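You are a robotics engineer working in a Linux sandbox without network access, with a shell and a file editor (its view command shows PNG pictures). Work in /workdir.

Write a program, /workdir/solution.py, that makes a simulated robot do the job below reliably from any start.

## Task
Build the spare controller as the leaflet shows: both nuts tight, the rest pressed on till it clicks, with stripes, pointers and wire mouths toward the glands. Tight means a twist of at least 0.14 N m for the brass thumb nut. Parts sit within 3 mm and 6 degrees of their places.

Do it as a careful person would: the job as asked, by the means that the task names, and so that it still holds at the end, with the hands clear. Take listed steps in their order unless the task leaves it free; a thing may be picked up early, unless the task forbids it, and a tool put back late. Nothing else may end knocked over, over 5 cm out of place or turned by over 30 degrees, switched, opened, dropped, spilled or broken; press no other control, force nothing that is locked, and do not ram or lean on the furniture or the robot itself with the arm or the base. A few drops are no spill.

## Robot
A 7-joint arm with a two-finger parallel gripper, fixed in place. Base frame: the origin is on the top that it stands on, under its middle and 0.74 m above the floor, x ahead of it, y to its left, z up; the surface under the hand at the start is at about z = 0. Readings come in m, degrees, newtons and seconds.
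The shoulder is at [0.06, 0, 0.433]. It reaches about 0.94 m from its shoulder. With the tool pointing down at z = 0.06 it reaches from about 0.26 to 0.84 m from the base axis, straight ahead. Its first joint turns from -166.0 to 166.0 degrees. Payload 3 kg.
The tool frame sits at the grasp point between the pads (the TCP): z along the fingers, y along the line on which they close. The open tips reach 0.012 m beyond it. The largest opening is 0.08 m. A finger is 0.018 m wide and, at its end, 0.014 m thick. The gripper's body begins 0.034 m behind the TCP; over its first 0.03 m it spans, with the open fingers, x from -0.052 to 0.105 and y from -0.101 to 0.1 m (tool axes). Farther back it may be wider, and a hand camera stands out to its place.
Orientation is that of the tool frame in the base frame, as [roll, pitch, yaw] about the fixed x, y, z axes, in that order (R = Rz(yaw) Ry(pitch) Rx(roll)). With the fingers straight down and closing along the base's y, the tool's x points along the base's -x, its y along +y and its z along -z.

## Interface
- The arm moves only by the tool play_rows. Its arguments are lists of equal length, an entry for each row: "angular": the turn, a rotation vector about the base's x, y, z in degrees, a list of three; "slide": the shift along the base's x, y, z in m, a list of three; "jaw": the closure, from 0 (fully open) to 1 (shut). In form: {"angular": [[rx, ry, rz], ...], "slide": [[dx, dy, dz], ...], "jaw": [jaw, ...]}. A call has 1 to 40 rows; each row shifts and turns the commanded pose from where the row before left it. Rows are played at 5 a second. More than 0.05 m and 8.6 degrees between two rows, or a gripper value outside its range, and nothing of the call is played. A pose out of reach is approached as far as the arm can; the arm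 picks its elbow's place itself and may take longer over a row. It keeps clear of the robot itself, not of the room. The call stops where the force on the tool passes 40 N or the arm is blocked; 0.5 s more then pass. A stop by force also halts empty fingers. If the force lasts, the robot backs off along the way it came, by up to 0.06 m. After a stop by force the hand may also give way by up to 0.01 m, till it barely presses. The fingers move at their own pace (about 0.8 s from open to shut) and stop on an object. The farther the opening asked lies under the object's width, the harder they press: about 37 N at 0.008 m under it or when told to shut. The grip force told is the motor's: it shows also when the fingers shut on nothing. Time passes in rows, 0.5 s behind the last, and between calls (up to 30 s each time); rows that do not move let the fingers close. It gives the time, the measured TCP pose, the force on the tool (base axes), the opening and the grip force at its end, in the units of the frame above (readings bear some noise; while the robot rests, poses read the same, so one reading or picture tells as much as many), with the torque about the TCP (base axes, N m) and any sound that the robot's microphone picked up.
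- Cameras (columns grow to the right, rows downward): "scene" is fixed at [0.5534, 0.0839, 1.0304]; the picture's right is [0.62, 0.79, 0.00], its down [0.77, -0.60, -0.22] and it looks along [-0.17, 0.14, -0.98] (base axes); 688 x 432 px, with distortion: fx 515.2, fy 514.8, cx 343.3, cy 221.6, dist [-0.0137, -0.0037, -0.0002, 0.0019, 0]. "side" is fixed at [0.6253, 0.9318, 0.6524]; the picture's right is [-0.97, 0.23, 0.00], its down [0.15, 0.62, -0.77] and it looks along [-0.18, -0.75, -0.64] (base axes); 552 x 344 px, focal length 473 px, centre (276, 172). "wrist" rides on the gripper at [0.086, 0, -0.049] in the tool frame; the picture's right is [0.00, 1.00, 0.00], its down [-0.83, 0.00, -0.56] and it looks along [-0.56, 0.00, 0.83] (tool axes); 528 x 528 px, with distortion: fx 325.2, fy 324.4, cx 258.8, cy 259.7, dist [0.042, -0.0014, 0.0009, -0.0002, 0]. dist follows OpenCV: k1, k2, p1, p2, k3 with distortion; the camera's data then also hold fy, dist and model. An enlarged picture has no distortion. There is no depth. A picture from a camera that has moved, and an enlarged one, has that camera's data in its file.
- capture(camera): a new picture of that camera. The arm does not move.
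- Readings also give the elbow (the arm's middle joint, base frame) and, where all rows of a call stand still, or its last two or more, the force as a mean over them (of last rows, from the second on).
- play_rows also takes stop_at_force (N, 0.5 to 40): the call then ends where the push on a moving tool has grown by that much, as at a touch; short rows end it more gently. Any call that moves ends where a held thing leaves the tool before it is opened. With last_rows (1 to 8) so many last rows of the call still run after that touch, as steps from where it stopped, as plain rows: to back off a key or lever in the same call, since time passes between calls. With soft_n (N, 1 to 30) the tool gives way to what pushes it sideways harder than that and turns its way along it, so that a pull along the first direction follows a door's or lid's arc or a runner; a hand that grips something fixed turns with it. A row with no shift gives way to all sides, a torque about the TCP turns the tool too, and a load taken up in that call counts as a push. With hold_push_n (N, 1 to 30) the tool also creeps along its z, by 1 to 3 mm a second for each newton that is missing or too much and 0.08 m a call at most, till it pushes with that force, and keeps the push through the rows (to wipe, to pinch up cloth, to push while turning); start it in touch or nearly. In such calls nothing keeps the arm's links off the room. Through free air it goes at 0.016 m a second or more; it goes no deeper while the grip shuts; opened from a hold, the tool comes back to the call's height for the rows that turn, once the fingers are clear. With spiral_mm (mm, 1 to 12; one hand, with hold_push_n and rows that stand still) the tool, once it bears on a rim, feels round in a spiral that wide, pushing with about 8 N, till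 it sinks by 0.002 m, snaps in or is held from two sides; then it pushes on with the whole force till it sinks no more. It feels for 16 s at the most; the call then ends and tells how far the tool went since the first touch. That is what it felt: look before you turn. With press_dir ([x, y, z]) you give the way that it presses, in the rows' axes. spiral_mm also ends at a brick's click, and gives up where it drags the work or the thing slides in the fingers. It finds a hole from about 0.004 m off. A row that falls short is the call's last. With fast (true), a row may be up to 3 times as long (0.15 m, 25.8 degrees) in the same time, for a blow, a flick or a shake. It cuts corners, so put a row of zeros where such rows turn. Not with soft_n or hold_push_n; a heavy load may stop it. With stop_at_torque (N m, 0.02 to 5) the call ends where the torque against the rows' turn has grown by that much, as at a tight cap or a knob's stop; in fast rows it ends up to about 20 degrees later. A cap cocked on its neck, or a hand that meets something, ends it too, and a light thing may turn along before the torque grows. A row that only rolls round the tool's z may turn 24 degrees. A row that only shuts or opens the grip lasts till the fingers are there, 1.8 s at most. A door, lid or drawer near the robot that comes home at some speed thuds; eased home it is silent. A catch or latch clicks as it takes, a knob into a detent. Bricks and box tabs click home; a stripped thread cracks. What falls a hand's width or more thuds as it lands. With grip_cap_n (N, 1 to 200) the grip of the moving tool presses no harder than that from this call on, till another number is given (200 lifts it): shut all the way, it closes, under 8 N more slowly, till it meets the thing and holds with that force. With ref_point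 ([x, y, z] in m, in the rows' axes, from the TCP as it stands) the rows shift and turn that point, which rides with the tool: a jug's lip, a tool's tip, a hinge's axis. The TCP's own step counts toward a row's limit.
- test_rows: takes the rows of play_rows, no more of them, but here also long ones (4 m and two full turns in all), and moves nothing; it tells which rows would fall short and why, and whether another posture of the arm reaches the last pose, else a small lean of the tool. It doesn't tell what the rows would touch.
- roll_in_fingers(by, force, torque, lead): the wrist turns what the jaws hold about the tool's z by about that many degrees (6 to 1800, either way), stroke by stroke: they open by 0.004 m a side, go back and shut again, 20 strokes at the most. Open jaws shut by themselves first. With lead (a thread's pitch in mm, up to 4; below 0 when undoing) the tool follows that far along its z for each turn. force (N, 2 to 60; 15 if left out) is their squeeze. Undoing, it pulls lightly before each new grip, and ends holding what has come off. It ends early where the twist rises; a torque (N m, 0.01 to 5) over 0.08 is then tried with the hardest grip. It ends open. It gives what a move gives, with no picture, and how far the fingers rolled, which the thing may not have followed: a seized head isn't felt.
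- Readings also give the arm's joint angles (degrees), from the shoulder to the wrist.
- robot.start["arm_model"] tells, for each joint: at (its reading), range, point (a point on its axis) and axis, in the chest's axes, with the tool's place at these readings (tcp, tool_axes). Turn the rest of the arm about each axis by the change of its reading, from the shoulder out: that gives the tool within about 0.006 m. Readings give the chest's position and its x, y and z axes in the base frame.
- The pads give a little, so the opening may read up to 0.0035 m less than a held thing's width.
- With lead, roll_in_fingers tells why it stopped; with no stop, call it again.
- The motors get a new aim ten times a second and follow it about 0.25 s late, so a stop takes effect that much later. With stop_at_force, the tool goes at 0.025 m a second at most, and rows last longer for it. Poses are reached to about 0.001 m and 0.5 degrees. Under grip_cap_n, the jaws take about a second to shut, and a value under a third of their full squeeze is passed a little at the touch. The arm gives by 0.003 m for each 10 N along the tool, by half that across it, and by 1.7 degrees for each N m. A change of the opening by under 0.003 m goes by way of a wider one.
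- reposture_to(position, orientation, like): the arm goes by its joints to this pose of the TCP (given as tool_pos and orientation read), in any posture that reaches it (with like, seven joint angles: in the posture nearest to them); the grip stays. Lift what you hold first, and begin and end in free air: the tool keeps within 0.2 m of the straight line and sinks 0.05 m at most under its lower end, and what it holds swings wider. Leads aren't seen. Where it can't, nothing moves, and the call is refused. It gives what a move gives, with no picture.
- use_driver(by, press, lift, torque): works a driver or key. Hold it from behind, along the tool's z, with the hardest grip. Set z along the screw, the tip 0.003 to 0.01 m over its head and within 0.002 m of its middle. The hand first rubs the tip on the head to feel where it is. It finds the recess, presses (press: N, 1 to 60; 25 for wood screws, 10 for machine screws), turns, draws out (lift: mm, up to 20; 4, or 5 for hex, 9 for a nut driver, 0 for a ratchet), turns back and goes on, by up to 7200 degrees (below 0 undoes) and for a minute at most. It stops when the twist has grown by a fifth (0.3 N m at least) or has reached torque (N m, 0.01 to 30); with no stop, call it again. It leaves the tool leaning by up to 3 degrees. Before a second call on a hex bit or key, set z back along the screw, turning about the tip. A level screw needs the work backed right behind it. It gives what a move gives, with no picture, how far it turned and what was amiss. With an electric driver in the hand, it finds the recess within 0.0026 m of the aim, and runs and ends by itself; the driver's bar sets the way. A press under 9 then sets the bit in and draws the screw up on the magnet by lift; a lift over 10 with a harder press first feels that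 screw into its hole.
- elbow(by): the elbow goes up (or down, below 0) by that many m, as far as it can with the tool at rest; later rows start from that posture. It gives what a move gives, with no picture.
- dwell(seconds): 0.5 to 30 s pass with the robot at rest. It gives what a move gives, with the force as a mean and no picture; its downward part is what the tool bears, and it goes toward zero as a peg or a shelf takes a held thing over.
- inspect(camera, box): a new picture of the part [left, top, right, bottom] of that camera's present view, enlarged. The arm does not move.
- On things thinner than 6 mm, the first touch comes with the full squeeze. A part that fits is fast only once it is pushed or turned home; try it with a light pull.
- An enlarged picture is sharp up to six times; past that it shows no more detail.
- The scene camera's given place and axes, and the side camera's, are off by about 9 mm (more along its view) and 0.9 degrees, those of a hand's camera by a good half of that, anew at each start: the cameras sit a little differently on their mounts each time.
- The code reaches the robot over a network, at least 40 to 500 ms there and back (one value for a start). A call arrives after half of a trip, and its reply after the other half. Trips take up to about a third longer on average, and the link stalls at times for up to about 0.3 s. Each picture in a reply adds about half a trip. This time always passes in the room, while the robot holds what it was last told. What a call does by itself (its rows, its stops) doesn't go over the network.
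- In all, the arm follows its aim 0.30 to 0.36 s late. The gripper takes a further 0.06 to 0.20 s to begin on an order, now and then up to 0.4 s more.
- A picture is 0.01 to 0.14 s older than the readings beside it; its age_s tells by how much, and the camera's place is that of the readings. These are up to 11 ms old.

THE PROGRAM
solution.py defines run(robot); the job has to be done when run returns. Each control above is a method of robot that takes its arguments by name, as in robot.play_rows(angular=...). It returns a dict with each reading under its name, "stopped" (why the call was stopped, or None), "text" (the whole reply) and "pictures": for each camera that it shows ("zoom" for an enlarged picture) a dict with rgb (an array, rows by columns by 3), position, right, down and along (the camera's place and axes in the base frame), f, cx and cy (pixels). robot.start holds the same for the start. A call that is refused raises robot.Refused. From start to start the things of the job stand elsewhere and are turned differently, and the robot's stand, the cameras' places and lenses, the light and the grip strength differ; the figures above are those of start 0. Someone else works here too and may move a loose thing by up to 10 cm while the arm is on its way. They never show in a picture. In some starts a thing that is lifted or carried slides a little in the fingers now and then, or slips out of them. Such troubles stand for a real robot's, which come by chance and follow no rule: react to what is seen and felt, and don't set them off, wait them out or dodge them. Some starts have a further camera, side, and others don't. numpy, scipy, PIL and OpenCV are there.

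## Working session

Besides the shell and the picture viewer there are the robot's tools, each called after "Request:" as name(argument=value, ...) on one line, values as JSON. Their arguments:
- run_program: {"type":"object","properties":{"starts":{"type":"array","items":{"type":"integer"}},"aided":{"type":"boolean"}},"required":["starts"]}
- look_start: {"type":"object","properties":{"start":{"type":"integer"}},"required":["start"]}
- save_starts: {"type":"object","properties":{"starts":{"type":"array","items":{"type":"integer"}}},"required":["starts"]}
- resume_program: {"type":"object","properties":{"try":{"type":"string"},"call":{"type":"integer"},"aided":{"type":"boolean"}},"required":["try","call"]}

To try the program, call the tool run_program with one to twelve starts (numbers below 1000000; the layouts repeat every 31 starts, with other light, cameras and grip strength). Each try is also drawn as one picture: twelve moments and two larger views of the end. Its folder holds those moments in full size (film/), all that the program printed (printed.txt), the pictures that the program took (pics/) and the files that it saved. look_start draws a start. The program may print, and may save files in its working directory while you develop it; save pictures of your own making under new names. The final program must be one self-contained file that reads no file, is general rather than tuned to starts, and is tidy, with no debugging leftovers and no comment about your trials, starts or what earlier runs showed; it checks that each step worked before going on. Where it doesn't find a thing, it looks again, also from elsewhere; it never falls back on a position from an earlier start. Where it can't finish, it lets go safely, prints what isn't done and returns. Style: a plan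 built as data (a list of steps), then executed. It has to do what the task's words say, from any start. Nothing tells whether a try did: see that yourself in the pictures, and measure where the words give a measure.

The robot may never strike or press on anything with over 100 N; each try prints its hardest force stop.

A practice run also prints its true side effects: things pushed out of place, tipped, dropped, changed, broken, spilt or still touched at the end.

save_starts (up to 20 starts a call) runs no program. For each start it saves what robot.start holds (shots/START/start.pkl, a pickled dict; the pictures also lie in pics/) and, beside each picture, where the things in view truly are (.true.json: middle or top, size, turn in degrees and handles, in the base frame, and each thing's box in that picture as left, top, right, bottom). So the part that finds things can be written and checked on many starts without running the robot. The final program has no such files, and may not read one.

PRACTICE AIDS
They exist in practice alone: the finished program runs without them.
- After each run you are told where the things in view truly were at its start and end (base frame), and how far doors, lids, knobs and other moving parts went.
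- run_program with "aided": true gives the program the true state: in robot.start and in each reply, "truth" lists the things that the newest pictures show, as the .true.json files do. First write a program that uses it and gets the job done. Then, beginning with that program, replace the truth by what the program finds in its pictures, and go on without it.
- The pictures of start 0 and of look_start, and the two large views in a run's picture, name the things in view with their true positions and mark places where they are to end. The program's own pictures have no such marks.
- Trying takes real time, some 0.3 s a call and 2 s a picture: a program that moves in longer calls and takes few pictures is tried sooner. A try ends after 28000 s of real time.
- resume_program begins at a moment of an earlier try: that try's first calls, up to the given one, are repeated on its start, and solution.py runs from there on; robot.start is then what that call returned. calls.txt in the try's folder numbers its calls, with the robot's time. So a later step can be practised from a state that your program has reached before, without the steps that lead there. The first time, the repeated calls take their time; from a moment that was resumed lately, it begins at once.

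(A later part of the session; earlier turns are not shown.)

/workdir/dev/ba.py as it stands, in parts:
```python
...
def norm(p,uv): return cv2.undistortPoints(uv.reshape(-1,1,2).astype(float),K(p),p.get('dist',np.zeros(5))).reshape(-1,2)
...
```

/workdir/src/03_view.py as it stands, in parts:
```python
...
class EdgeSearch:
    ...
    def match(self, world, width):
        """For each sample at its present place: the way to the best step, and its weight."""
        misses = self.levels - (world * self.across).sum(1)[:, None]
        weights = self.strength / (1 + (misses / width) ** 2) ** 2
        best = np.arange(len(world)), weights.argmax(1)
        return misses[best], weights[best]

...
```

Request:
run_program(starts=[149,150,151,152,154,155,156,171,177,199])

```text
start 149: the program ran to its end; ended at 1742 s after 811 calls; force stops 0; side effects: none; picture: runs/048_start149/film.png
truly, at the start (base frame, m): circuit board middle [0.732, 0.386, 0.013], turned 138.0 degrees; capacitor middle [0.631, 0.176, 0.011], turned -80.0 degrees; capacitor middle [0.217, -0.019, 0.011], turned 4.0 degrees; relay middle [0.545, 0.053, 0.009], turned -48.0 degrees; blade fuse middle [0.457, 0.326, 0.004], turned -178.0 degrees; two-way terminal plug middle [0.393, 0.225, 0.012], turned -97.0 degrees; three-way terminal plug middle [0.378, 0.332, 0.012], turned 49.0 degrees; four-way terminal plug middle [0.571, 0.098, 0.012], turned -129.0 degrees; control knob middle [0.559, 0.466, 0.009], turned -124.0 degrees; control knob middle [0.438, 0.254, 0.009], turned -147.0 degrees; brass thumb nut middle [0.616, 0.118, 0.01], turned -165.0 degrees; brass thumb nut middle [0.604, 0.389, 0.01], turned -27.0 degrees; long parts holder middle [0.35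, 0.046, 0.007], turned -135.0 degrees; short parts holder middle [0.424, 0.0, 0.007], turned -135.0 degrees
truly, at the end (base frame, m): circuit board middle [0.549, 0.216, 0.029], turned -135.0 degrees; capacitor middle [0.598, 0.218, 0.04], turned -135.0 degrees; capacitor middle [0.575, 0.195, 0.04], turned -135.0 degrees; relay middle [0.584, 0.254, 0.035], turned 45.0 degrees; blade fuse middle [0.522, 0.189, 0.034], turned 45.0 degrees; two-way terminal plug middle [0.559, 0.276, 0.031], turned -135.0 degrees; three-way terminal plug middle [0.532, 0.25, 0.031], turned -135.0 degrees; four-way terminal plug middle [0.501, 0.219, 0.031], turned -135.0 degrees; control knob middle [0.526, 0.145, 0.035], turned -136.0 degrees; control knob middle [0.549, 0.167, 0.035], turned -137.0 degrees; brass thumb nut middle [0.487, 0.175, 0.027], turned 177.0 degrees; brass thumb nut middle [0.624, 0.241, 0.027], turned -67.0 degrees; long parts holder middle [0.35, 0.046, 0.007], turned -135.0 degrees; short parts holder middle [0.424, 0.0, 0.007], turned -135.0 degrees; leaflet middle [0.732, 0.036, 0.133], turned -137.0 degrees
both capacitors: something is under the hand
both capacitors: something is under the hand
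both capacitors: something is under the hand
both capacitors: the capacitor has slipped out of the fingers
relay: the relay has slipped out of the fingers
The controller is built.

start 150: the program ran to its end; ended at 2046 s after 822 calls; force stops 0; side effects: none; picture: runs/048_start150/film.png
truly, at the start (base frame, m): circuit board middle [0.051, 0.384, 0.013], turned 83.0 degrees; capacitor middle [0.499, 0.38, 0.011], turned -150.0 degrees; capacitor middle [0.788, 0.236, 0.011], turned 155.0 degrees; relay middle [0.433, 0.033, 0.009], turned 177.0 degrees; blade fuse middle [0.236, 0.254, 0.006], turned 98.0 degrees; two-way terminal plug middle [0.68, 0.418, 0.012], turned -29.0 degrees; three-way terminal plug middle [0.331, 0.085, 0.012], turned -49.0 degrees; four-way terminal plug middle [0.516, 0.158, 0.016], turned 101.0 degrees; control knob middle [0.495, 0.329, 0.009], turned -90.0 degrees; control knob middle [0.443, 0.395, 0.009], turned -13.0 degrees; brass thumb nut middle [0.394, 0.387, 0.01], turned 54.0 degrees; brass thumb nut middle [0.175, 0.354, 0.01], turned -75.0 degrees; leaflet middle [0.414, 0.531, 0.133], turned 0.0 degrees; short parts holder middle [0.6, 0.35, 0.007], turned 0.0 degrees; long parts holder middle [0.614, 0.159, 0.007], turned 20.0 degrees
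truly, at the end (base frame, m): circuit board middle [0.361, 0.285, 0.029], turned 0.0 degrees; capacitor middle [0.325, 0.318, 0.041], turned 0.0 degrees; capacitor middle [0.357, 0.318, 0.04], turned 0.0 degrees; relay middle [0.309, 0.283, 0.035], turned 180.0 degrees; blade fuse middle [0.399, 0.285, 0.034], turned 0.0 degrees; two-way terminal plug middle [0.31, 0.249, 0.031], turned 0.0 degrees; three-way terminal plug middle [0.349, 0.249, 0.031], turned 0.0 degrees; four-way terminal plug middle [0.393, 0.249, 0.031], turned 0.0 degrees; control knob middle [0.427, 0.319, 0.035], turned 0.0 degrees; control knob middle [0.395, 0.319, 0.035], turned -2.0 degrees; brass thumb nut middle [0.432, 0.271, 0.027], turned 7.0 degrees; brass thumb nut middle [0.288, 0.321, 0.027], turned -145.0 degrees; leaflet middle [0.414, 0.531, 0.133], turned 0.0 degrees; short parts holder middle [0.6, 0.35, 0.007], turned 0.0 degrees
both capacitors: the capacitor has slipped out of the fingers
both capacitors: the capacitor isn't where it was expected
both knobs: the knob has slipped out of the fingers
The controller is built.

start 151: the program ran to its end; ended at 1431 s after 663 calls; force stops 0; side effects: none; picture: runs/048_start151/film.png
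truly, at the start (base frame, m): circuit board middle [0.244, 0.266, 0.013], turned -22.0 degrees; capacitor middle [0.749, -0.073, 0.011], turned -43.0 degrees; capacitor middle [0.397, -0.07, 0.011], turned 45.0 degrees; relay middle [0.451, 0.002, 0.024], turned -159.0 degrees; blade fuse middle [0.625, -0.2, 0.021], turned -172.0 degrees; two-way terminal plug middle [0.74, -0.185, 0.012], turned 133.0 degrees; three-way terminal plug middle [0.529, -0.29, 0.012], turned 83.0 degrees; four-way terminal plug middle [0.738, 0.068, 0.012], turned -29.0 degrees; control knob middle [0.255, 0.095, 0.009], turned -71.0 degrees; control knob middle [0.52, 0.109, 0.009], turned -58.0 degrees; brass thumb nut middle [0.227, -0.069, 0.01], turned -158.0 degrees; brass thumb nut middle [0.464, -0.13, 0.01], turned 98.0 degrees; long parts holder middle [0.598, -0.182, 0.007], turned -45.0 degrees; short parts holder middle [0.636, -0.071, 0.007], turned -45.0 degrees; impeller middle [0.767, -0.322, 0.009], turned -13.0 degrees; pump casing middle [0.852, -0.258, 0.065], turned -45.0 degrees
truly, at the end (base frame, m): circuit board middle [0.421, 0.053, 0.029], turned -45.0 degrees; capacitor middle [0.441, 0.079, 0.04], turned -45.0 degrees; capacitor middle [0.419, 0.101, 0.04], turned -45.0 degrees; relay middle [0.383, 0.088, 0.035], turned 135.0 degrees; blade fuse middle [0.448, 0.026, 0.033], turned 135.0 degrees; two-way terminal plug middle [0.36, 0.063, 0.031], turned -45.0 degrees; three-way terminal plug middle [0.387, 0.036, 0.031], turned -45.0 degrees; four-way terminal plug middle [0.418, 0.005, 0.031], turned -45.0 degrees; control knob middle [0.469, 0.053, 0.035], turned -46.0 degrees; control knob middle [0.492, 0.03, 0.035], turned -45.0 degrees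; brass thumb nut middle [0.395, 0.129, 0.027], turned -124.0 degrees; brass thumb nut middle [0.462, -0.008, 0.027], turned 85.0 degrees; leaflet middle [0.564, 0.267, 0.133], turned -46.0 degrees; short parts holder middle [0.637, -0.071, 0.007], turned -45.0 degrees; long parts holder middle [0.598, -0.182, 0.007], turned -45.0 degrees
The controller is built.

start 152: the program ran to its end; ended at 1402 s after 585 calls; force stops 1, the hardest at 40 N; side effects: none; picture: runs/048_start152/film.png
truly, at the start (base frame, m): circuit board middle [0.242, 0.192, 0.013], turned -180.0 degrees; capacitor middle [0.799, 0.163, 0.011], turned 69.0 degrees; capacitor middle [0.492, 0.282, 0.019], turned -153.0 degrees; relay middle [0.648, 0.175, 0.009], turned 78.0 degrees; blade fuse middle [0.475, 0.324, 0.012], turned 23.0 degrees; two-way terminal plug middle [0.558, 0.144, 0.012], turned -45.0 degrees; three-way terminal plug middle [0.607, 0.088, 0.012], turned -58.0 degrees; four-way terminal plug middle [0.486, 0.147, 0.012], turned -103.0 degrees; control knob middle [0.572, 0.384, 0.009], turned -142.0 degrees; control knob middle [0.285, 0.411, 0.009], turned -57.0 degrees; brass thumb nut middle [0.553, 0.096, 0.01], turned 119.0 degrees; brass thumb nut middle [0.446, 0.102, 0.01], turned 87.0 degrees
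truly, at the end (base frame, m): circuit board middle [0.511, 0.284, 0.029], turned 0.0 degrees; capacitor middle [0.475, 0.317, 0.04], turned 0.0 degrees; capacitor middle [0.507, 0.317, 0.04], turned 0.0 degrees; relay middle [0.459, 0.282, 0.036], turned 180.0 degrees; blade fuse middle [0.549, 0.284, 0.033], turned 0.0 degrees; two-way terminal plug middle [0.461, 0.249, 0.031], turned 0.0 degrees; three-way terminal plug middle [0.499, 0.248, 0.031], turned 0.0 degrees; four-way terminal plug middle [0.543, 0.248, 0.031], turned 1.0 degrees; control knob middle [0.545, 0.318, 0.035], turned 0.0 degrees; control knob middle [0.577, 0.318, 0.035], turned 0.0 degrees; brass thumb nut middle [0.582, 0.271, 0.027], turned 88.0 degrees; brass thumb nut middle [0.438, 0.321, 0.027], turned 115.0 degrees; leaflet middle [0.564, 0.528, 0.133], turned 2.0 degrees
both knobs: the knob wasn't caught by the fingers
The controller is built.

start 154: the program ran to its end; ended at 1756 s after 762 calls; force stops 0; side effects: none; picture: runs/048_start154/film.png
truly, at the start (base frame, m): circuit board middle [0.341, 0.09, 0.013], turned 100.0 degrees; capacitor middle [0.564, 0.065, 0.011], turned 62.0 degrees; capacitor middle [0.675, 0.166, 0.011], turned 27.0 degrees; relay middle [0.425, 0.305, 0.017], turned 35.0 degrees; blade fuse middle [0.6, 0.284, 0.01], turned 2.0 degrees; two-way terminal plug middle [0.435, 0.207, 0.012], turned -114.0 degrees; three-way terminal plug middle [0.478, 0.4, 0.012], turned -73.0 degrees; four-way terminal plug middle [0.619, 0.414, 0.012], turned -56.0 degrees; control knob middle [0.159, 0.174, 0.009], turned -98.0 degrees; control knob middle [0.231, 0.336, 0.009], turned 86.0 degrees; brass thumb nut middle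 [0.508, 0.195, 0.01], turned 128.0 degrees; brass thumb nut middle [0.575, 0.163, 0.01], turned 147.0 degrees; long parts holder middle [0.622, 0.258, 0.007], turned -1.0 degrees; short parts holder middle [0.6, 0.35, 0.007], turned 0.0 degrees; impeller middle [0.87, 0.265, 0.009], turned 32.0 degrees
truly, at the end (base frame, m): circuit board middle [0.361, 0.285, 0.029], turned 0.0 degrees; capacitor middle [0.324, 0.318, 0.041], turned 0.0 degrees; capacitor middle [0.357, 0.318, 0.04], turned 0.0 degrees; relay middle [0.309, 0.283, 0.036], turned 0.0 degrees; blade fuse middle [0.399, 0.285, 0.034], turned 0.0 degrees; two-way terminal plug middle [0.311, 0.249, 0.031], turned 0.0 degrees; three-way terminal plug middle [0.349, 0.249, 0.031], turned 0.0 degrees; four-way terminal plug middle [0.393, 0.249, 0.031], turned -1.0 degrees; control knob middle [0.427, 0.319, 0.035], turned -1.0 degrees; control knob middle [0.395, 0.319, 0.035], turned 0.0 degrees; brass thumb nut middle [0.288, 0.321, 0.027], turned -116.0 degrees; brass thumb nut middle [0.432, 0.271, 0.027], turned 86.0 degrees; leaflet middle [0.379, 0.546, 0.133], turned 0.0 degrees; short parts holder middle [0.6, 0.35, 0.007], turned 0.0 degrees; long parts holder middle [0.622, 0.258, 0.007], turned -1.0 degrees
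both nuts tight: the thumb nut has slipped out of the fingers
both capacitors: the capacitor has slipped out of the fingers
relay: the relay has slipped out of the fingers
relay: the relay has slipped out of the fingers
The controller is built.

start 155: the program ran to its end; ended at 1625 s after 689 calls; force stops 2, the hardest at 40 N; side effects: none; picture: runs/048_start155/film.png
truly, at the start (base frame, m): circuit board middle [0.531, 0.401, 0.013], turned -143.0 degrees; capacitor middle [0.373, -0.146, 0.011], turned 50.0 degrees; capacitor middle [0.348, 0.112, 0.011], turned 8.0 degrees; relay middle [0.405, 0.19, 0.009], turned -177.0 degrees; blade fuse middle [0.279, 0.218, 0.004], turned 96.0 degrees; two-way terminal plug middle [0.251, 0.062, 0.012], turned 76.0 degrees; three-way terminal plug middle [0.554, 0.211, 0.02], turned 6.0 degrees; four-way terminal plug middle [0.457, -0.082, 0.012], turned 66.0 degrees; control knob middle [0.421, 0.335, 0.009], turned -123.0 degrees; control knob middle [0.652, 0.17, 0.009], turned 37.0 degrees; brass thumb nut middle [0.445, 0.286, 0.01], turned 143.0 degrees; brass thumb nut middle [0.708, 0.276, 0.01], turned -28.0 degrees; short parts holder middle [0.424, 0.0, 0.007], turned -135.0 degrees; leaflet middle [0.711, 0.016, 0.133], turned -134.0 degrees; long parts holder middle [0.35, 0.046, 0.007], turned -135.0 degrees
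truly, at the end (base frame, m): circuit board middle [0.548, 0.216, 0.029], turned -135.0 degrees; capacitor middle [0.574, 0.195, 0.04], turned -135.0 degrees; capacitor middle [0.597, 0.218, 0.04], turned -135.0 degrees; relay middle [0.584, 0.254, 0.036], turned -135.0 degrees; blade fuse middle [0.521, 0.189, 0.033], turned 45.0 degrees; two-way terminal plug middle [0.558, 0.277, 0.031], turned -135.0 degrees; three-way terminal plug middle [0.531, 0.25, 0.031], turned -135.0 degrees; four-way terminal plug middle [0.5, 0.219, 0.031], turned -135.0 degrees; control knob middle [0.547, 0.168, 0.035], turned -137.0 degrees; control knob middle [0.525, 0.145, 0.035], turned -138.0 degrees; brass thumb nut middle [0.487, 0.175, 0.027], turned 99.0 degrees; brass thumb nut middle [0.624, 0.241, 0.027], turned -81.0 degrees; long parts holder middle [0.35, 0.046, 0.007], turned -135.0 degrees; short parts holder middle [0.423, -0.005, 0.007], turned -137.0 degrees
The controller is built.

start 156: the program ran to its end; ended at 1528 s after 624 calls; force stops 0; side effects: none; picture: runs/048_start156/film.png
truly, at the start (base frame, m): circuit board middle [0.683, 0.418, 0.013], turned -136.0 degrees; capacitor middle [0.325, -0.162, 0.011], turned 156.0 degrees; capacitor middle [0.211, 0.14, 0.011], turned 162.0 degrees; relay middle [0.402, 0.328, 0.009], turned 72.0 degrees; blade fuse middle [0.321, 0.136, 0.004], turned 90.0 degrees; two-way terminal plug middle [0.362, 0.24, 0.012], turned 147.0 degrees; three-way terminal plug middle [0.491, 0.213, 0.02], turned 40.0 degrees; four-way terminal plug middle [0.308, 0.311, 0.012], turned -9.0 degrees; control knob middle [0.5, 0.44, 0.009], turned 131.0 degrees; control knob middle [0.776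, 0.296, 0.009], turned 142.0 degrees; brass thumb nut middle [0.695, 0.287, 0.01], turned -106.0 degrees; brass thumb nut middle [0.399, 0.199, 0.01], turned -126.0 degrees; short parts holder middle [0.424, 0.0, 0.007], turned -135.0 degrees; leaflet middle [0.778, 0.106, 0.133], turned -131.0 degrees; long parts holder middle [0.35, 0.046, 0.007], turned -135.0 degrees; pump casing middle [0.237, -0.216, 0.065], turned -135.0 degrees
truly, at the end (base frame, m): circuit board middle [0.548, 0.216, 0.029], turned -135.0 degrees; capacitor middle [0.575, 0.196, 0.04], turned -135.0 degrees; capacitor middle [0.597, 0.218, 0.04], turned -135.0 degrees; relay middle [0.584, 0.254, 0.036], turned 45.0 degrees; blade fuse middle [0.521, 0.19, 0.034], turned 45.0 degrees; two-way terminal plug middle [0.558, 0.277, 0.032], turned -135.0 degrees; three-way terminal plug middle [0.532, 0.251, 0.031], turned -135.0 degrees; four-way terminal plug middle [0.5, 0.22, 0.031], turned -135.0 degrees; control knob middle [0.548, 0.168, 0.035], turned -136.0 degrees; control knob middle [0.525, 0.146, 0.035], turned -134.0 degrees; brass thumb nut middle [0.624, 0.241, 0.027], turned -93.0 degrees; brass thumb nut middle [0.487, 0.175, 0.027], turned 174.0 degrees; long parts holder middle [0.35, 0.046, 0.007], turned -135.0 degrees; short parts holder middle [0.424, 0.002, 0.007], turned -134.0 degrees
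both nuts tight: the thumb nut wasn't caught by the fingers
The controller is built.

start 171: the program ran to its end; ended at 1655 s after 718 calls; force stops 0; side effects: none; picture: runs/048_start171/film.png
truly, at the start (base frame, m): circuit board middle [0.111, -0.225, 0.013], turned -122.0 degrees; capacitor middle [0.039, -0.468, 0.011], turned 141.0 degrees; capacitor middle [0.087, -0.621, 0.011], turned -97.0 degrees; relay middle [0.088, -0.426, 0.009], turned -92.0 degrees; blade fuse middle [0.043, -0.417, 0.004], turned 179.0 degrees; two-way terminal plug middle [0.285, -0.408, 0.02], turned 6.0 degrees; three-way terminal plug middle [0.215, -0.493, 0.012], turned 121.0 degrees; four-way terminal plug middle [0.334, -0.431, 0.012], turned -56.0 degrees; control knob middle [0.266, -0.224, 0.009], turned 77.0 degrees; control knob middle [0.325, -0.246, 0.009], turned 138.0 degrees; brass thumb nut middle [0.157, -0.413, 0.01], turned -16.0 degrees; brass thumb nut middle [0.25, -0.089, 0.01], turned -15.0 degrees; long parts holder middle [0.215, -0.62, 0.007], turned -90.0 degrees
truly, at the end (base frame, m): circuit board middle [0.234, -0.359, 0.029], turned -90.0 degrees; capacitor middle [0.267, -0.355, 0.04], turned -90.0 degrees; capacitor middle [0.267, -0.323, 0.04], turned -90.0 degrees; relay middle [0.232, -0.307, 0.035], turned -90.0 degrees; blade fuse middle [0.234, -0.397, 0.034], turned -90.0 degrees; two-way terminal plug middle [0.198, -0.309, 0.032], turned -90.0 degrees; three-way terminal plug middle [0.198, -0.347, 0.031], turned -90.0 degrees; four-way terminal plug middle [0.198, -0.392, 0.031], turned -90.0 degrees; control knob middle [0.268, -0.425, 0.035], turned -89.0 degrees; control knob middle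 [0.268, -0.393, 0.035], turned -88.0 degrees; brass thumb nut middle [0.271, -0.288, 0.027], turned 134.0 degrees; brass thumb nut middle [0.221, -0.432, 0.027], turned -79.0 degrees; leaflet middle [0.469, -0.43, 0.133], turned -90.0 degrees; short parts holder middle [0.301, -0.601, 0.007], turned -90.0 degrees; long parts holder middle [0.215, -0.62, 0.007], turned -90.0 degrees
both nuts tight: the thumb nut has slipped out of the fingers
both nuts tight: the thumb nut has slipped out of the fingers
four-way plug: the hand has no clear way
The controller is built.

start 177: the program ran to its end; ended at 1689 s after 751 calls; force stops 0; side effects: none; picture: runs/048_start177/film.png
truly, at the start (base frame, m): circuit board middle [-0.007, 0.339, 0.013], turned -23.0 degrees; capacitor middle [0.388, 0.427, 0.011], turned -157.0 degrees; capacitor middle [0.252, 0.285, 0.029], turned -106.0 degrees; relay middle [0.643, 0.193, 0.009], turned 79.0 degrees; blade fuse middle [0.332, 0.347, 0.012], turned 174.0 degrees; two-way terminal plug middle [0.689, 0.189, 0.012], turned 18.0 degrees; three-way terminal plug middle [0.481, 0.351, 0.009], turned 7.0 degrees; four-way terminal plug middle [0.375, 0.18, 0.012], turned 99.0 degrees; control knob middle [0.298, 0.448, 0.009], turned -41.0 degrees; control knob middle [0.177, 0.436, 0.009], turned 113.0 degrees; brass thumb nut middle [0.366, 0.129, 0.01], turned 153.0 degrees; brass thumb nut middle [0.348, 0.059, 0.01], turned 175.0 degrees; long parts holder middle [0.535, 0.322, 0.007], turned 3.0 degrees; short parts holder middle [0.5, 0.4, 0.007], turned 0.0 degrees
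truly, at the end (base frame, m): circuit board middle [0.259, 0.335, 0.029], turned -1.0 degrees; capacitor middle [0.224, 0.368, 0.041], turned -1.0 degrees; capacitor middle [0.256, 0.368, 0.04], turned -1.0 degrees; relay middle [0.207, 0.334, 0.035], turned -1.0 degrees; blade fuse middle [0.298, 0.335, 0.033], turned -1.0 degrees; two-way terminal plug middle [0.209, 0.3, 0.032], turned 0.0 degrees; three-way terminal plug middle [0.247, 0.299, 0.031], turned 0.0 degrees; four-way terminal plug middle [0.291, 0.299, 0.031], turned 0.0 degrees; control knob middle [0.326, 0.368, 0.035], turned -1.0 degrees; control knob middle [0.294, 0.369, 0.035], turned 0.0 degrees; brass thumb nut middle [0.332, 0.321, 0.027], turned 89.0 degrees; brass thumb nut middle [0.188, 0.371, 0.027], turned 178.0 degrees; leaflet middle [0.21, 0.585, 0.133], turned 3.0 degrees; short parts holder middle [0.5, 0.408, 0.007], turned 8.0 degrees; long parts holder middle [0.535, 0.322, 0.007], turned 3.0 degrees
four-way plug: the 4-way plug isn't where it was expected
both knobs: the knob doesn't sit in its place
The controller is built.

start 199: the program ran to its end; ended at 1694 s after 676 calls; force stops 0; side effects: none; picture: runs/048_start199/film.png
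truly, at the start (base frame, m): circuit board middle [0.702, 0.42, 0.013], turned 5.0 degrees; capacitor middle [0.632, 0.157, 0.02], turned 134.0 degrees; capacitor middle [0.368, 0.272, 0.011], turned 94.0 degrees; relay middle [0.578, 0.056, 0.009], turned -131.0 degrees; blade fuse middle [0.554, 0.038, 0.004], turned -39.0 degrees; two-way terminal plug middle [0.255, 0.141, 0.012], turned 102.0 degrees; three-way terminal plug middle [0.355, 0.18, 0.012], turned 31.0 degrees; four-way terminal plug middle [0.466, -0.125, 0.012], turned -139.0 degrees; control knob middle [0.428, 0.32, 0.009], turned 105.0 degrees; control knob middle [0.861, 0.177, 0.009], turned 179.0 degrees; brass thumb nut middle [0.653, 0.113, 0.01], turned 82.0 degrees; brass thumb nut middle [0.569, -0.01, 0.01], turned 27.0 degrees; leaflet middle [0.727, -0.035, 0.133], turned -135.0 degrees; short parts holder middle [0.424, -0.071, 0.007], turned -135.0 degrees; long parts holder middle [0.35, -0.025, 0.007], turned -135.0 degrees
truly, at the end (base frame, m): circuit board middle [0.547, 0.145, 0.029], turned -135.0 degrees; capacitor middle [0.573, 0.124, 0.04], turned -135.0 degrees; capacitor middle [0.595, 0.146, 0.041], turned -135.0 degrees; relay middle [0.583, 0.183, 0.035], turned 45.0 degrees; blade fuse middle [0.52, 0.118, 0.034], turned -135.0 degrees; two-way terminal plug middle [0.557, 0.205, 0.031], turned -135.0 degrees; three-way terminal plug middle [0.53, 0.179, 0.031], turned -135.0 degrees; four-way terminal plug middle [0.499, 0.148, 0.031], turned -135.0 degrees; control knob middle [0.547, 0.097, 0.035], turned -134.0 degrees; control knob middle [0.524, 0.074, 0.035], turned -136.0 degrees; brass thumb nut middle [0.624, 0.17, 0.027], turned 70.0 degrees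; brass thumb nut middle [0.487, 0.104, 0.027], turned -15.0 degrees; long parts holder middle [0.35, -0.025, 0.007], turned -135.0 degrees; short parts holder middle [0.424, -0.071, 0.007], turned -135.0 degrees; leaflet middle [0.726, -0.036, 0.133], turned -135.0 degrees
both capacitors: the capacitor isn't where it was expected
both knobs: the knob wasn't caught by the fingers
The controller is built.
```

View /tmp/ends048.png

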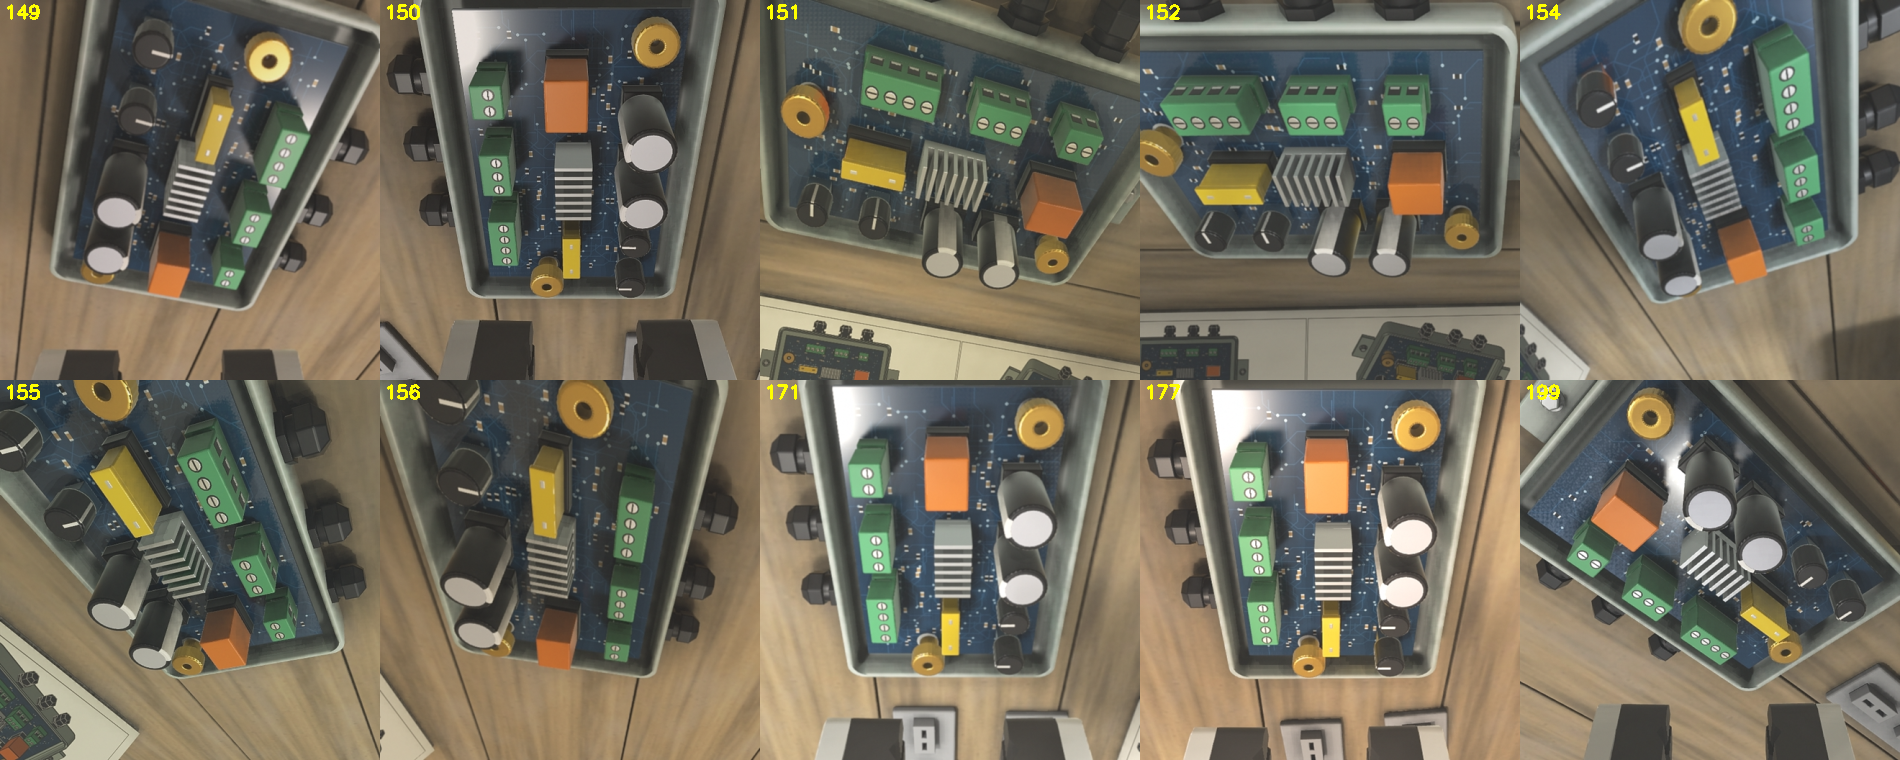

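View /workdir/runs/048_start155/film.png

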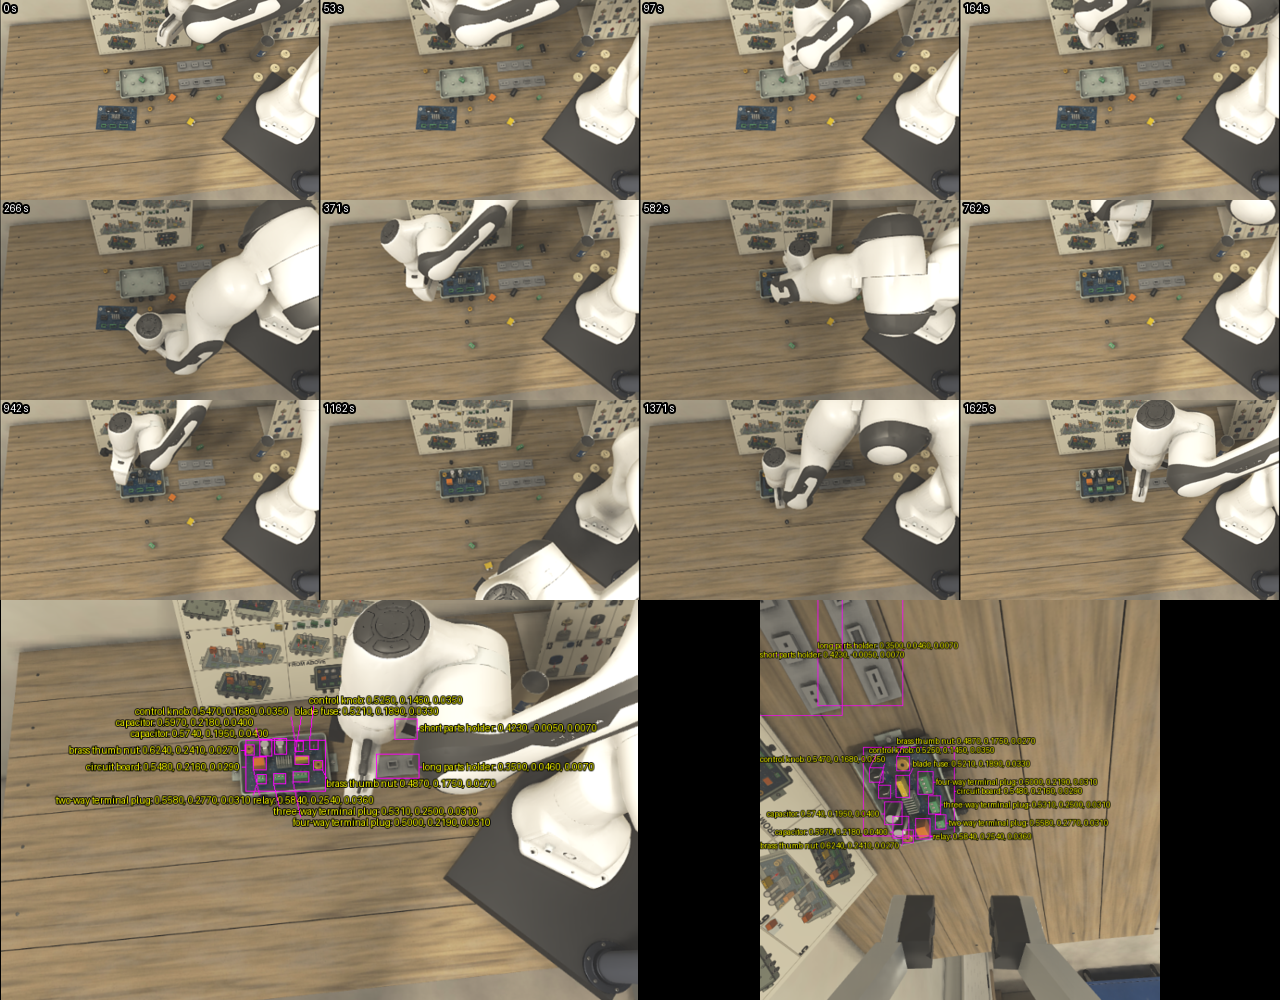

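```bash
cd /workdir; ./mk dev/hook.py
```

```text
(no output)
```

Request:
run_program(starts=[149,152,155,177], aided=true)

```text
start 149: the program ran to its end; ended at 1476 s after 652 calls; force stops 0; side effects: none; picture: runs/049_start149/film.png
truly, at the start (base frame, m): circuit board middle [0.732, 0.386, 0.013], turned 138.0 degrees; capacitor middle [0.631, 0.176, 0.011], turned -80.0 degrees; capacitor middle [0.217, -0.019, 0.011], turned 4.0 degrees; relay middle [0.545, 0.053, 0.009], turned -48.0 degrees; blade fuse middle [0.457, 0.326, 0.004], turned -178.0 degrees; two-way terminal plug middle [0.393, 0.225, 0.012], turned -97.0 degrees; three-way terminal plug middle [0.378, 0.332, 0.012], turned 49.0 degrees; four-way terminal plug middle [0.571, 0.098, 0.012], turned -129.0 degrees; control knob middle [0.559, 0.466, 0.009], turned -124.0 degrees; control knob middle [0.438, 0.254, 0.009], turned -147.0 degrees; brass thumb nut middle [0.616, 0.118, 0.01], turned -165.0 degrees; brass thumb nut middle [0.604, 0.389, 0.01], turned -27.0 degrees; long parts holder middle [0.35, 0.046, 0.007], turned -135.0 degrees; short parts holder middle [0.424, 0.0, 0.007], turned -135.0 degrees
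truly, at the end (base frame, m): circuit board middle [0.548, 0.216, 0.029], turned -135.0 degrees; capacitor middle [0.596, 0.218, 0.04], turned -135.0 degrees; capacitor middle [0.573, 0.195, 0.041], turned -135.0 degrees; relay middle [0.583, 0.254, 0.036], turned -135.0 degrees; blade fuse middle [0.521, 0.189, 0.034], turned 45.0 degrees; two-way terminal plug middle [0.557, 0.277, 0.031], turned -135.0 degrees; three-way terminal plug middle [0.531, 0.25, 0.031], turned -135.0 degrees; four-way terminal plug middle [0.499, 0.218, 0.031], turned -135.0 degrees; control knob middle [0.525, 0.145, 0.035], turned -134.0 degrees; control knob middle [0.548, 0.168, 0.035], turned -135.0 degrees; brass thumb nut middle [0.624, 0.241, 0.027], turned -167.0 degrees; brass thumb nut middle [0.487, 0.175, 0.027], turned -55.0 degrees; long parts holder middle [0.35, 0.046, 0.007], turned -135.0 degrees; short parts holder middle [0.424, 0.0, 0.007], turned -135.0 degrees; leaflet middle [0.732, 0.036, 0.133], turned -137.0 degrees
[118 230] stock lacking [] 338 MB
[318 697] both capacitors: the capacitor has slipped out of the fingers
[349 784] enter capacitor False [ 0.4 -0.7  6.7 -0.3 -0.5  1.2]
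[385 866] both capacitors: the capacitor has slipped out of the fingers
[558 1278] seated 3-way plug 2 True [ 0.   0.3  1.  -5.6 -5.3 -0. ] 0.49 2.18 err [-0.2 -0.3  0.7] yaw 0 tilt 8/7 click
[562 1286] seated 3-way plug 4 True [-0.1  0.4  0.9 -5.3 -5.   0.2] 0.5 2.19 err [-0.3 -0.3  0.6] yaw 0 tilt 7/7 click
[652 1476] The controller is built.
[652 1476] end 151 pictures 1661 s real 53 s cpu 339 MB

start 152: the program ran to its end; ended at 1413 s after 582 calls; force stops 0; side effects: none; picture: runs/049_start152/film.png
truly, at the start (base frame, m): circuit board middle [0.242, 0.192, 0.013], turned -180.0 degrees; capacitor middle [0.799, 0.163, 0.011], turned 69.0 degrees; capacitor middle [0.492, 0.282, 0.019], turned -153.0 degrees; relay middle [0.648, 0.175, 0.009], turned 78.0 degrees; blade fuse middle [0.475, 0.324, 0.012], turned 23.0 degrees; two-way terminal plug middle [0.558, 0.144, 0.012], turned -45.0 degrees; three-way terminal plug middle [0.607, 0.088, 0.012], turned -58.0 degrees; four-way terminal plug middle [0.486, 0.147, 0.012], turned -103.0 degrees; control knob middle [0.572, 0.384, 0.009], turned -142.0 degrees; control knob middle [0.285, 0.411, 0.009], turned -57.0 degrees; brass thumb nut middle [0.553, 0.096, 0.01], turned 119.0 degrees; brass thumb nut middle [0.446, 0.102, 0.01], turned 87.0 degrees
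truly, at the end (base frame, m): circuit board middle [0.511, 0.285, 0.029], turned 0.0 degrees; capacitor middle [0.475, 0.318, 0.04], turned 0.0 degrees; capacitor middle [0.506, 0.318, 0.04], turned 0.0 degrees; relay middle [0.459, 0.283, 0.035], turned -180.0 degrees; blade fuse middle [0.548, 0.285, 0.033], turned 0.0 degrees; two-way terminal plug middle [0.461, 0.249, 0.031], turned 0.0 degrees; three-way terminal plug middle [0.499, 0.249, 0.032], turned 0.0 degrees; four-way terminal plug middle [0.542, 0.249, 0.031], turned 0.0 degrees; control knob middle [0.577, 0.32, 0.035], turned 1.0 degrees; control knob middle [0.545, 0.319, 0.035], turned 1.0 degrees; brass thumb nut middle [0.582, 0.271, 0.027], turned 106.0 degrees; brass thumb nut middle [0.438, 0.321, 0.027], turned 126.0 degrees; leaflet middle [0.564, 0.528, 0.133], turned 2.0 degrees
[116 244] stock lacking [] 337 MB
[298 726] seated thumb nut 2 True [ 0.3  0.6 -0.3  3.7 -3.4  0.8] 0.36 1.47 err [0.2 0.9 0.3] yaw 0 tilt 5/0 
[582 1412] The controller is built.
[582 1412] end 137 pictures 1593 s real 45 s cpu 338 MB

start 155: the program ran to its end; ended at 1541 s after 669 calls; force stops 0; side effects: none; picture: runs/049_start155/film.png
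truly, at the start (base frame, m): circuit board middle [0.531, 0.401, 0.013], turned -143.0 degrees; capacitor middle [0.373, -0.146, 0.011], turned 50.0 degrees; capacitor middle [0.348, 0.112, 0.011], turned 8.0 degrees; relay middle [0.405, 0.19, 0.009], turned -177.0 degrees; blade fuse middle [0.279, 0.218, 0.004], turned 96.0 degrees; two-way terminal plug middle [0.251, 0.062, 0.012], turned 76.0 degrees; three-way terminal plug middle [0.554, 0.211, 0.02], turned 6.0 degrees; four-way terminal plug middle [0.457, -0.082, 0.012], turned 66.0 degrees; control knob middle [0.421, 0.335, 0.009], turned -123.0 degrees; control knob middle [0.652, 0.17, 0.009], turned 37.0 degrees; brass thumb nut middle [0.445, 0.286, 0.01], turned 143.0 degrees; brass thumb nut middle [0.708, 0.276, 0.01], turned -28.0 degrees; short parts holder middle [0.424, 0.0, 0.007], turned -135.0 degrees; leaflet middle [0.711, 0.016, 0.133], turned -134.0 degrees; long parts holder middle [0.35, 0.046, 0.007], turned -135.0 degrees
truly, at the end (base frame, m): circuit board middle [0.548, 0.215, 0.029], turned -134.0 degrees; capacitor middle [0.574, 0.194, 0.04], turned -134.0 degrees; capacitor middle [0.596, 0.217, 0.04], turned -134.0 degrees; relay middle [0.583, 0.254, 0.035], turned 46.0 degrees; blade fuse middle [0.521, 0.188, 0.033], turned 46.0 degrees; two-way terminal plug middle [0.557, 0.276, 0.031], turned -134.0 degrees; three-way terminal plug middle [0.531, 0.249, 0.031], turned -134.0 degrees; four-way terminal plug middle [0.5, 0.218, 0.031], turned -134.0 degrees; control knob middle [0.526, 0.144, 0.035], turned -134.0 degrees; control knob middle [0.548, 0.167, 0.035], turned -134.0 degrees; brass thumb nut middle [0.487, 0.175, 0.027], turned 76.0 degrees; brass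 thumb nut middle [0.624, 0.241, 0.027], turned -18.0 degrees; long parts holder middle [0.35, 0.046, 0.007], turned -135.0 degrees; short parts holder middle [0.423, 0.002, 0.007], turned -133.0 degrees
[114 231] stock lacking [] 337 MB
[122 248] board onto the studs: the 3-way plug wasn't caught by the fingers
[669 1541] The controller is built.
[669 1541] end 159 pictures 1707 s real 54 s cpu 339 MB

start 177: the program ran to its end; ended at 1764 s after 767 calls; force stops 0; side effects: none; picture: runs/049_start177/film.png
truly, at the start (base frame, m): circuit board middle [-0.007, 0.339, 0.013], turned -23.0 degrees; capacitor middle [0.388, 0.427, 0.011], turned -157.0 degrees; capacitor middle [0.252, 0.285, 0.029], turned -106.0 degrees; relay middle [0.643, 0.193, 0.009], turned 79.0 degrees; blade fuse middle [0.332, 0.347, 0.012], turned 174.0 degrees; two-way terminal plug middle [0.689, 0.189, 0.012], turned 18.0 degrees; three-way terminal plug middle [0.481, 0.351, 0.009], turned 7.0 degrees; four-way terminal plug middle [0.375, 0.18, 0.012], turned 99.0 degrees; control knob middle [0.298, 0.448, 0.009], turned -41.0 degrees; control knob middle [0.177, 0.436, 0.009], turned 113.0 degrees; brass thumb nut middle [0.366, 0.129, 0.01], turned 153.0 degrees; brass thumb nut middle [0.348, 0.059, 0.01], turned 175.0 degrees; long parts holder middle [0.535, 0.322, 0.007], turned 3.0 degrees; short parts holder middle [0.5, 0.4, 0.007], turned 0.0 degrees
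truly, at the end (base frame, m): circuit board middle [0.26, 0.336, 0.029], turned 0.0 degrees; capacitor middle [0.224, 0.369, 0.04], turned 0.0 degrees; capacitor middle [0.255, 0.369, 0.04], turned 0.0 degrees; relay middle [0.208, 0.334, 0.035], turned 0.0 degrees; blade fuse middle [0.298, 0.336, 0.034], turned 0.0 degrees; two-way terminal plug middle [0.21, 0.3, 0.031], turned 0.0 degrees; three-way terminal plug middle [0.248, 0.299, 0.032], turned 1.0 degrees; four-way terminal plug middle [0.292, 0.3, 0.031], turned 0.0 degrees; control knob middle [0.326, 0.37, 0.035], turned 0.0 degrees; control knob middle [0.294, 0.37, 0.035], turned 0.0 degrees; brass thumb nut middle [0.332, 0.321, 0.027], turned 129.0 degrees; brass thumb nut middle [0.188, 0.371, 0.027], turned 133.0 degrees; leaflet middle [0.21, 0.585, 0.133], turned 3.0 degrees
[115 216] stock lacking [] 337 MB
[127 244] board onto the studs: the capacitor has slipped out of the fingers
[203 395] board onto the studs: the circuit board has slipped out of the fingers
[214 415] REFUSED reposture_to it found no way there; nothing moved
[378 829] enter capacitor False [ 0.3 -1.3  7.  -0.1  0.4  1.6]
[456 1020] enter capacitor False [ 0.2  0.3  7.1 -0.1 -0.1 -0.7]
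[465 1049] enter capacitor False [ 0.3  0.7  7.3 -0.2  0.3 -0.6]
[474 1079] enter capacitor False [ 0.2  0.5  7.2  0.5  0.2 -0.4]
[483 1109] enter capacitor False [ 1.3 -0.9  7.8 -0.  -0.2 -0.8]
[767 1764] The controller is built.
[767 1764] end 183 pictures 1979 s real 60 s cpu 337 MB
```

```bash
cd /workdir; ./mk; ls -d runs/049* runs/05*; for d in runs/049* runs/05*; do echo == $d; grep -o "stopped in row [0-9]*: [^;#|]*" $d/full.txt | sed 's/row [0-9]*//' | sort | uniq -c; done
```

```text
runs/049_start149
runs/049_start152
runs/049_start155
runs/049_start177
== runs/049_start149
      8 stopped in : it sank and bears again, or is held from two sides
     21 stopped in : the force on the tool changed by as much as was asked
      2 stopped in : the held thing left the tool
      4 stopped in : the torque grew by the amount asked
== runs/049_start152
      8 stopped in : it sank and bears again, or is held from two sides
     17 stopped in : the force on the tool changed by as much as was asked
      4 stopped in : the torque grew by the amount asked
== runs/049_start155
      9 stopped in : it sank and bears again, or is held from two sides
     21 stopped in : the force on the tool changed by as much as was asked
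      4 stopped in : the torque grew by the amount asked
== runs/049_start177
     10 stopped in : it sank and bears again, or is held from two sides
     23 stopped in : the force on the tool changed by as much as was asked
      2 stopped in : the held thing left the tool
      4 stopped in : the torque grew by the amount asked
== runs/05*ls: cannot access 'runs/05*': No such file or directory
grep: runs/05*/full.txt: No such file or directory
```

```bash
cd /workdir; cat runs/0[234]*/full.txt | grep -o "stopped in row [0-9]*: [^;#|]*" | sed 's/row [0-9]*//; s/[0-9.]\+/N/g' | sort | uniq -c; grep -H -B1 "passed\|limit of\| 40 N" runs/03[0-9]*/full.txt runs/04*/full.txt | cut -c1-260 | head -40; python3 - <<'E'
import glob,re,collections,numpy as np
M=collections.defaultdict(list)
for f in glob.glob('/workdir/runs/03[3-9]*/full.txt')+glob.glob('/workdir/runs/049*/full.txt'):
    for l in open(f):
        m=re.match(r"\d+ \d+ (\S*) .* F\[([^\]]*)\]",l)
        if m: M[m[1]].append(np.linalg.norm(eval(m[2])))
for k,v in M.items():
    if max(v)>12: print(k,len(v),np.sort(v)[-5:].round())
E
```

```text
    429 stopped in : it sank and bears again, or is held from two sides
   1095 stopped in : the force on the tool changed by as much as was asked
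      4 stopped in : the force on the tool passed its limit at N N (the readings are from after the stop)
     36 stopped in : the held thing left the tool
    152 stopped in : the torque grew by the amount asked
runs/034_start126/full.txt-550 1420 press_in 13 {'stop_at_force': 24} [449.  292.3  54.6] t6 F[1.5, 1.5, 0.5] w28.1 stopped in row 11: the force on the tool changed by as much as was asked; the commanded pose now lies on the row's line, as far along as the too
runs/034_start126/full.txt:551 1421 let_go 1 {'grip_cap_n': 200} [449.1 291.4  54.7] t6 F[-0.5, 0.1, -0.7] w34.1 stopped in row 1: the force on the tool passed its limit at 40 N (the readings are from after the stop); the commanded pose is now the measured one
--
runs/034_start126/full.txt-624 1600 pick 17 {'stop_at_force': 4} [549.4 -22.9  12.5] t0 F[0.0, -0.3, 0.9] w35.9  ## J[0, 46, -1, 129, 10, 6, -10] T[-0.05, 0.0, 0.0] g0.1
runs/034_start126/full.txt:625 1601 pick 1 {'grip_cap_n': 200} [549.3 -22.8  12.5] t0 F[-0.5, -0.7, 1.0] w26.2 stopped in row 1: the force on the tool passed its limit at 40 N (the readings are from after the stop); the commanded pose is now the measured one #
--
runs/035_start127/full.txt-180 414 enter 20 {'stop_at_force': 4} [411.5 335.9  56. ] t0 F[-0.2, -0.1, -1.1] w17.6 stopped in row 5: the force on the tool changed by as much as was asked; the commanded pose now lies on the row's line, as far along as the tool g
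runs/035_start127/full.txt:181 425 enter 3 {'hold_push_n': 10, 'spiral_mm': 4, 'press_dir': [0, 0, -1]} [409.6 335.2  42.3] t1 F[1.9, -0.2, -0.3] w17.6 the tool went since the first touch: [-0.0016, -0.001, 0.0] | stopped in row 3: the force on the tool passed
enter 165 [10. 11. 12. 15. 19.]
press_in/enter 422 [11. 11. 14. 15. 18.]
press_in 82 [23. 24. 24. 27. 30.]
```

```bash
cd /workdir; cmp solution.py keep/solution_048.py && echo same
```

```text
same
```

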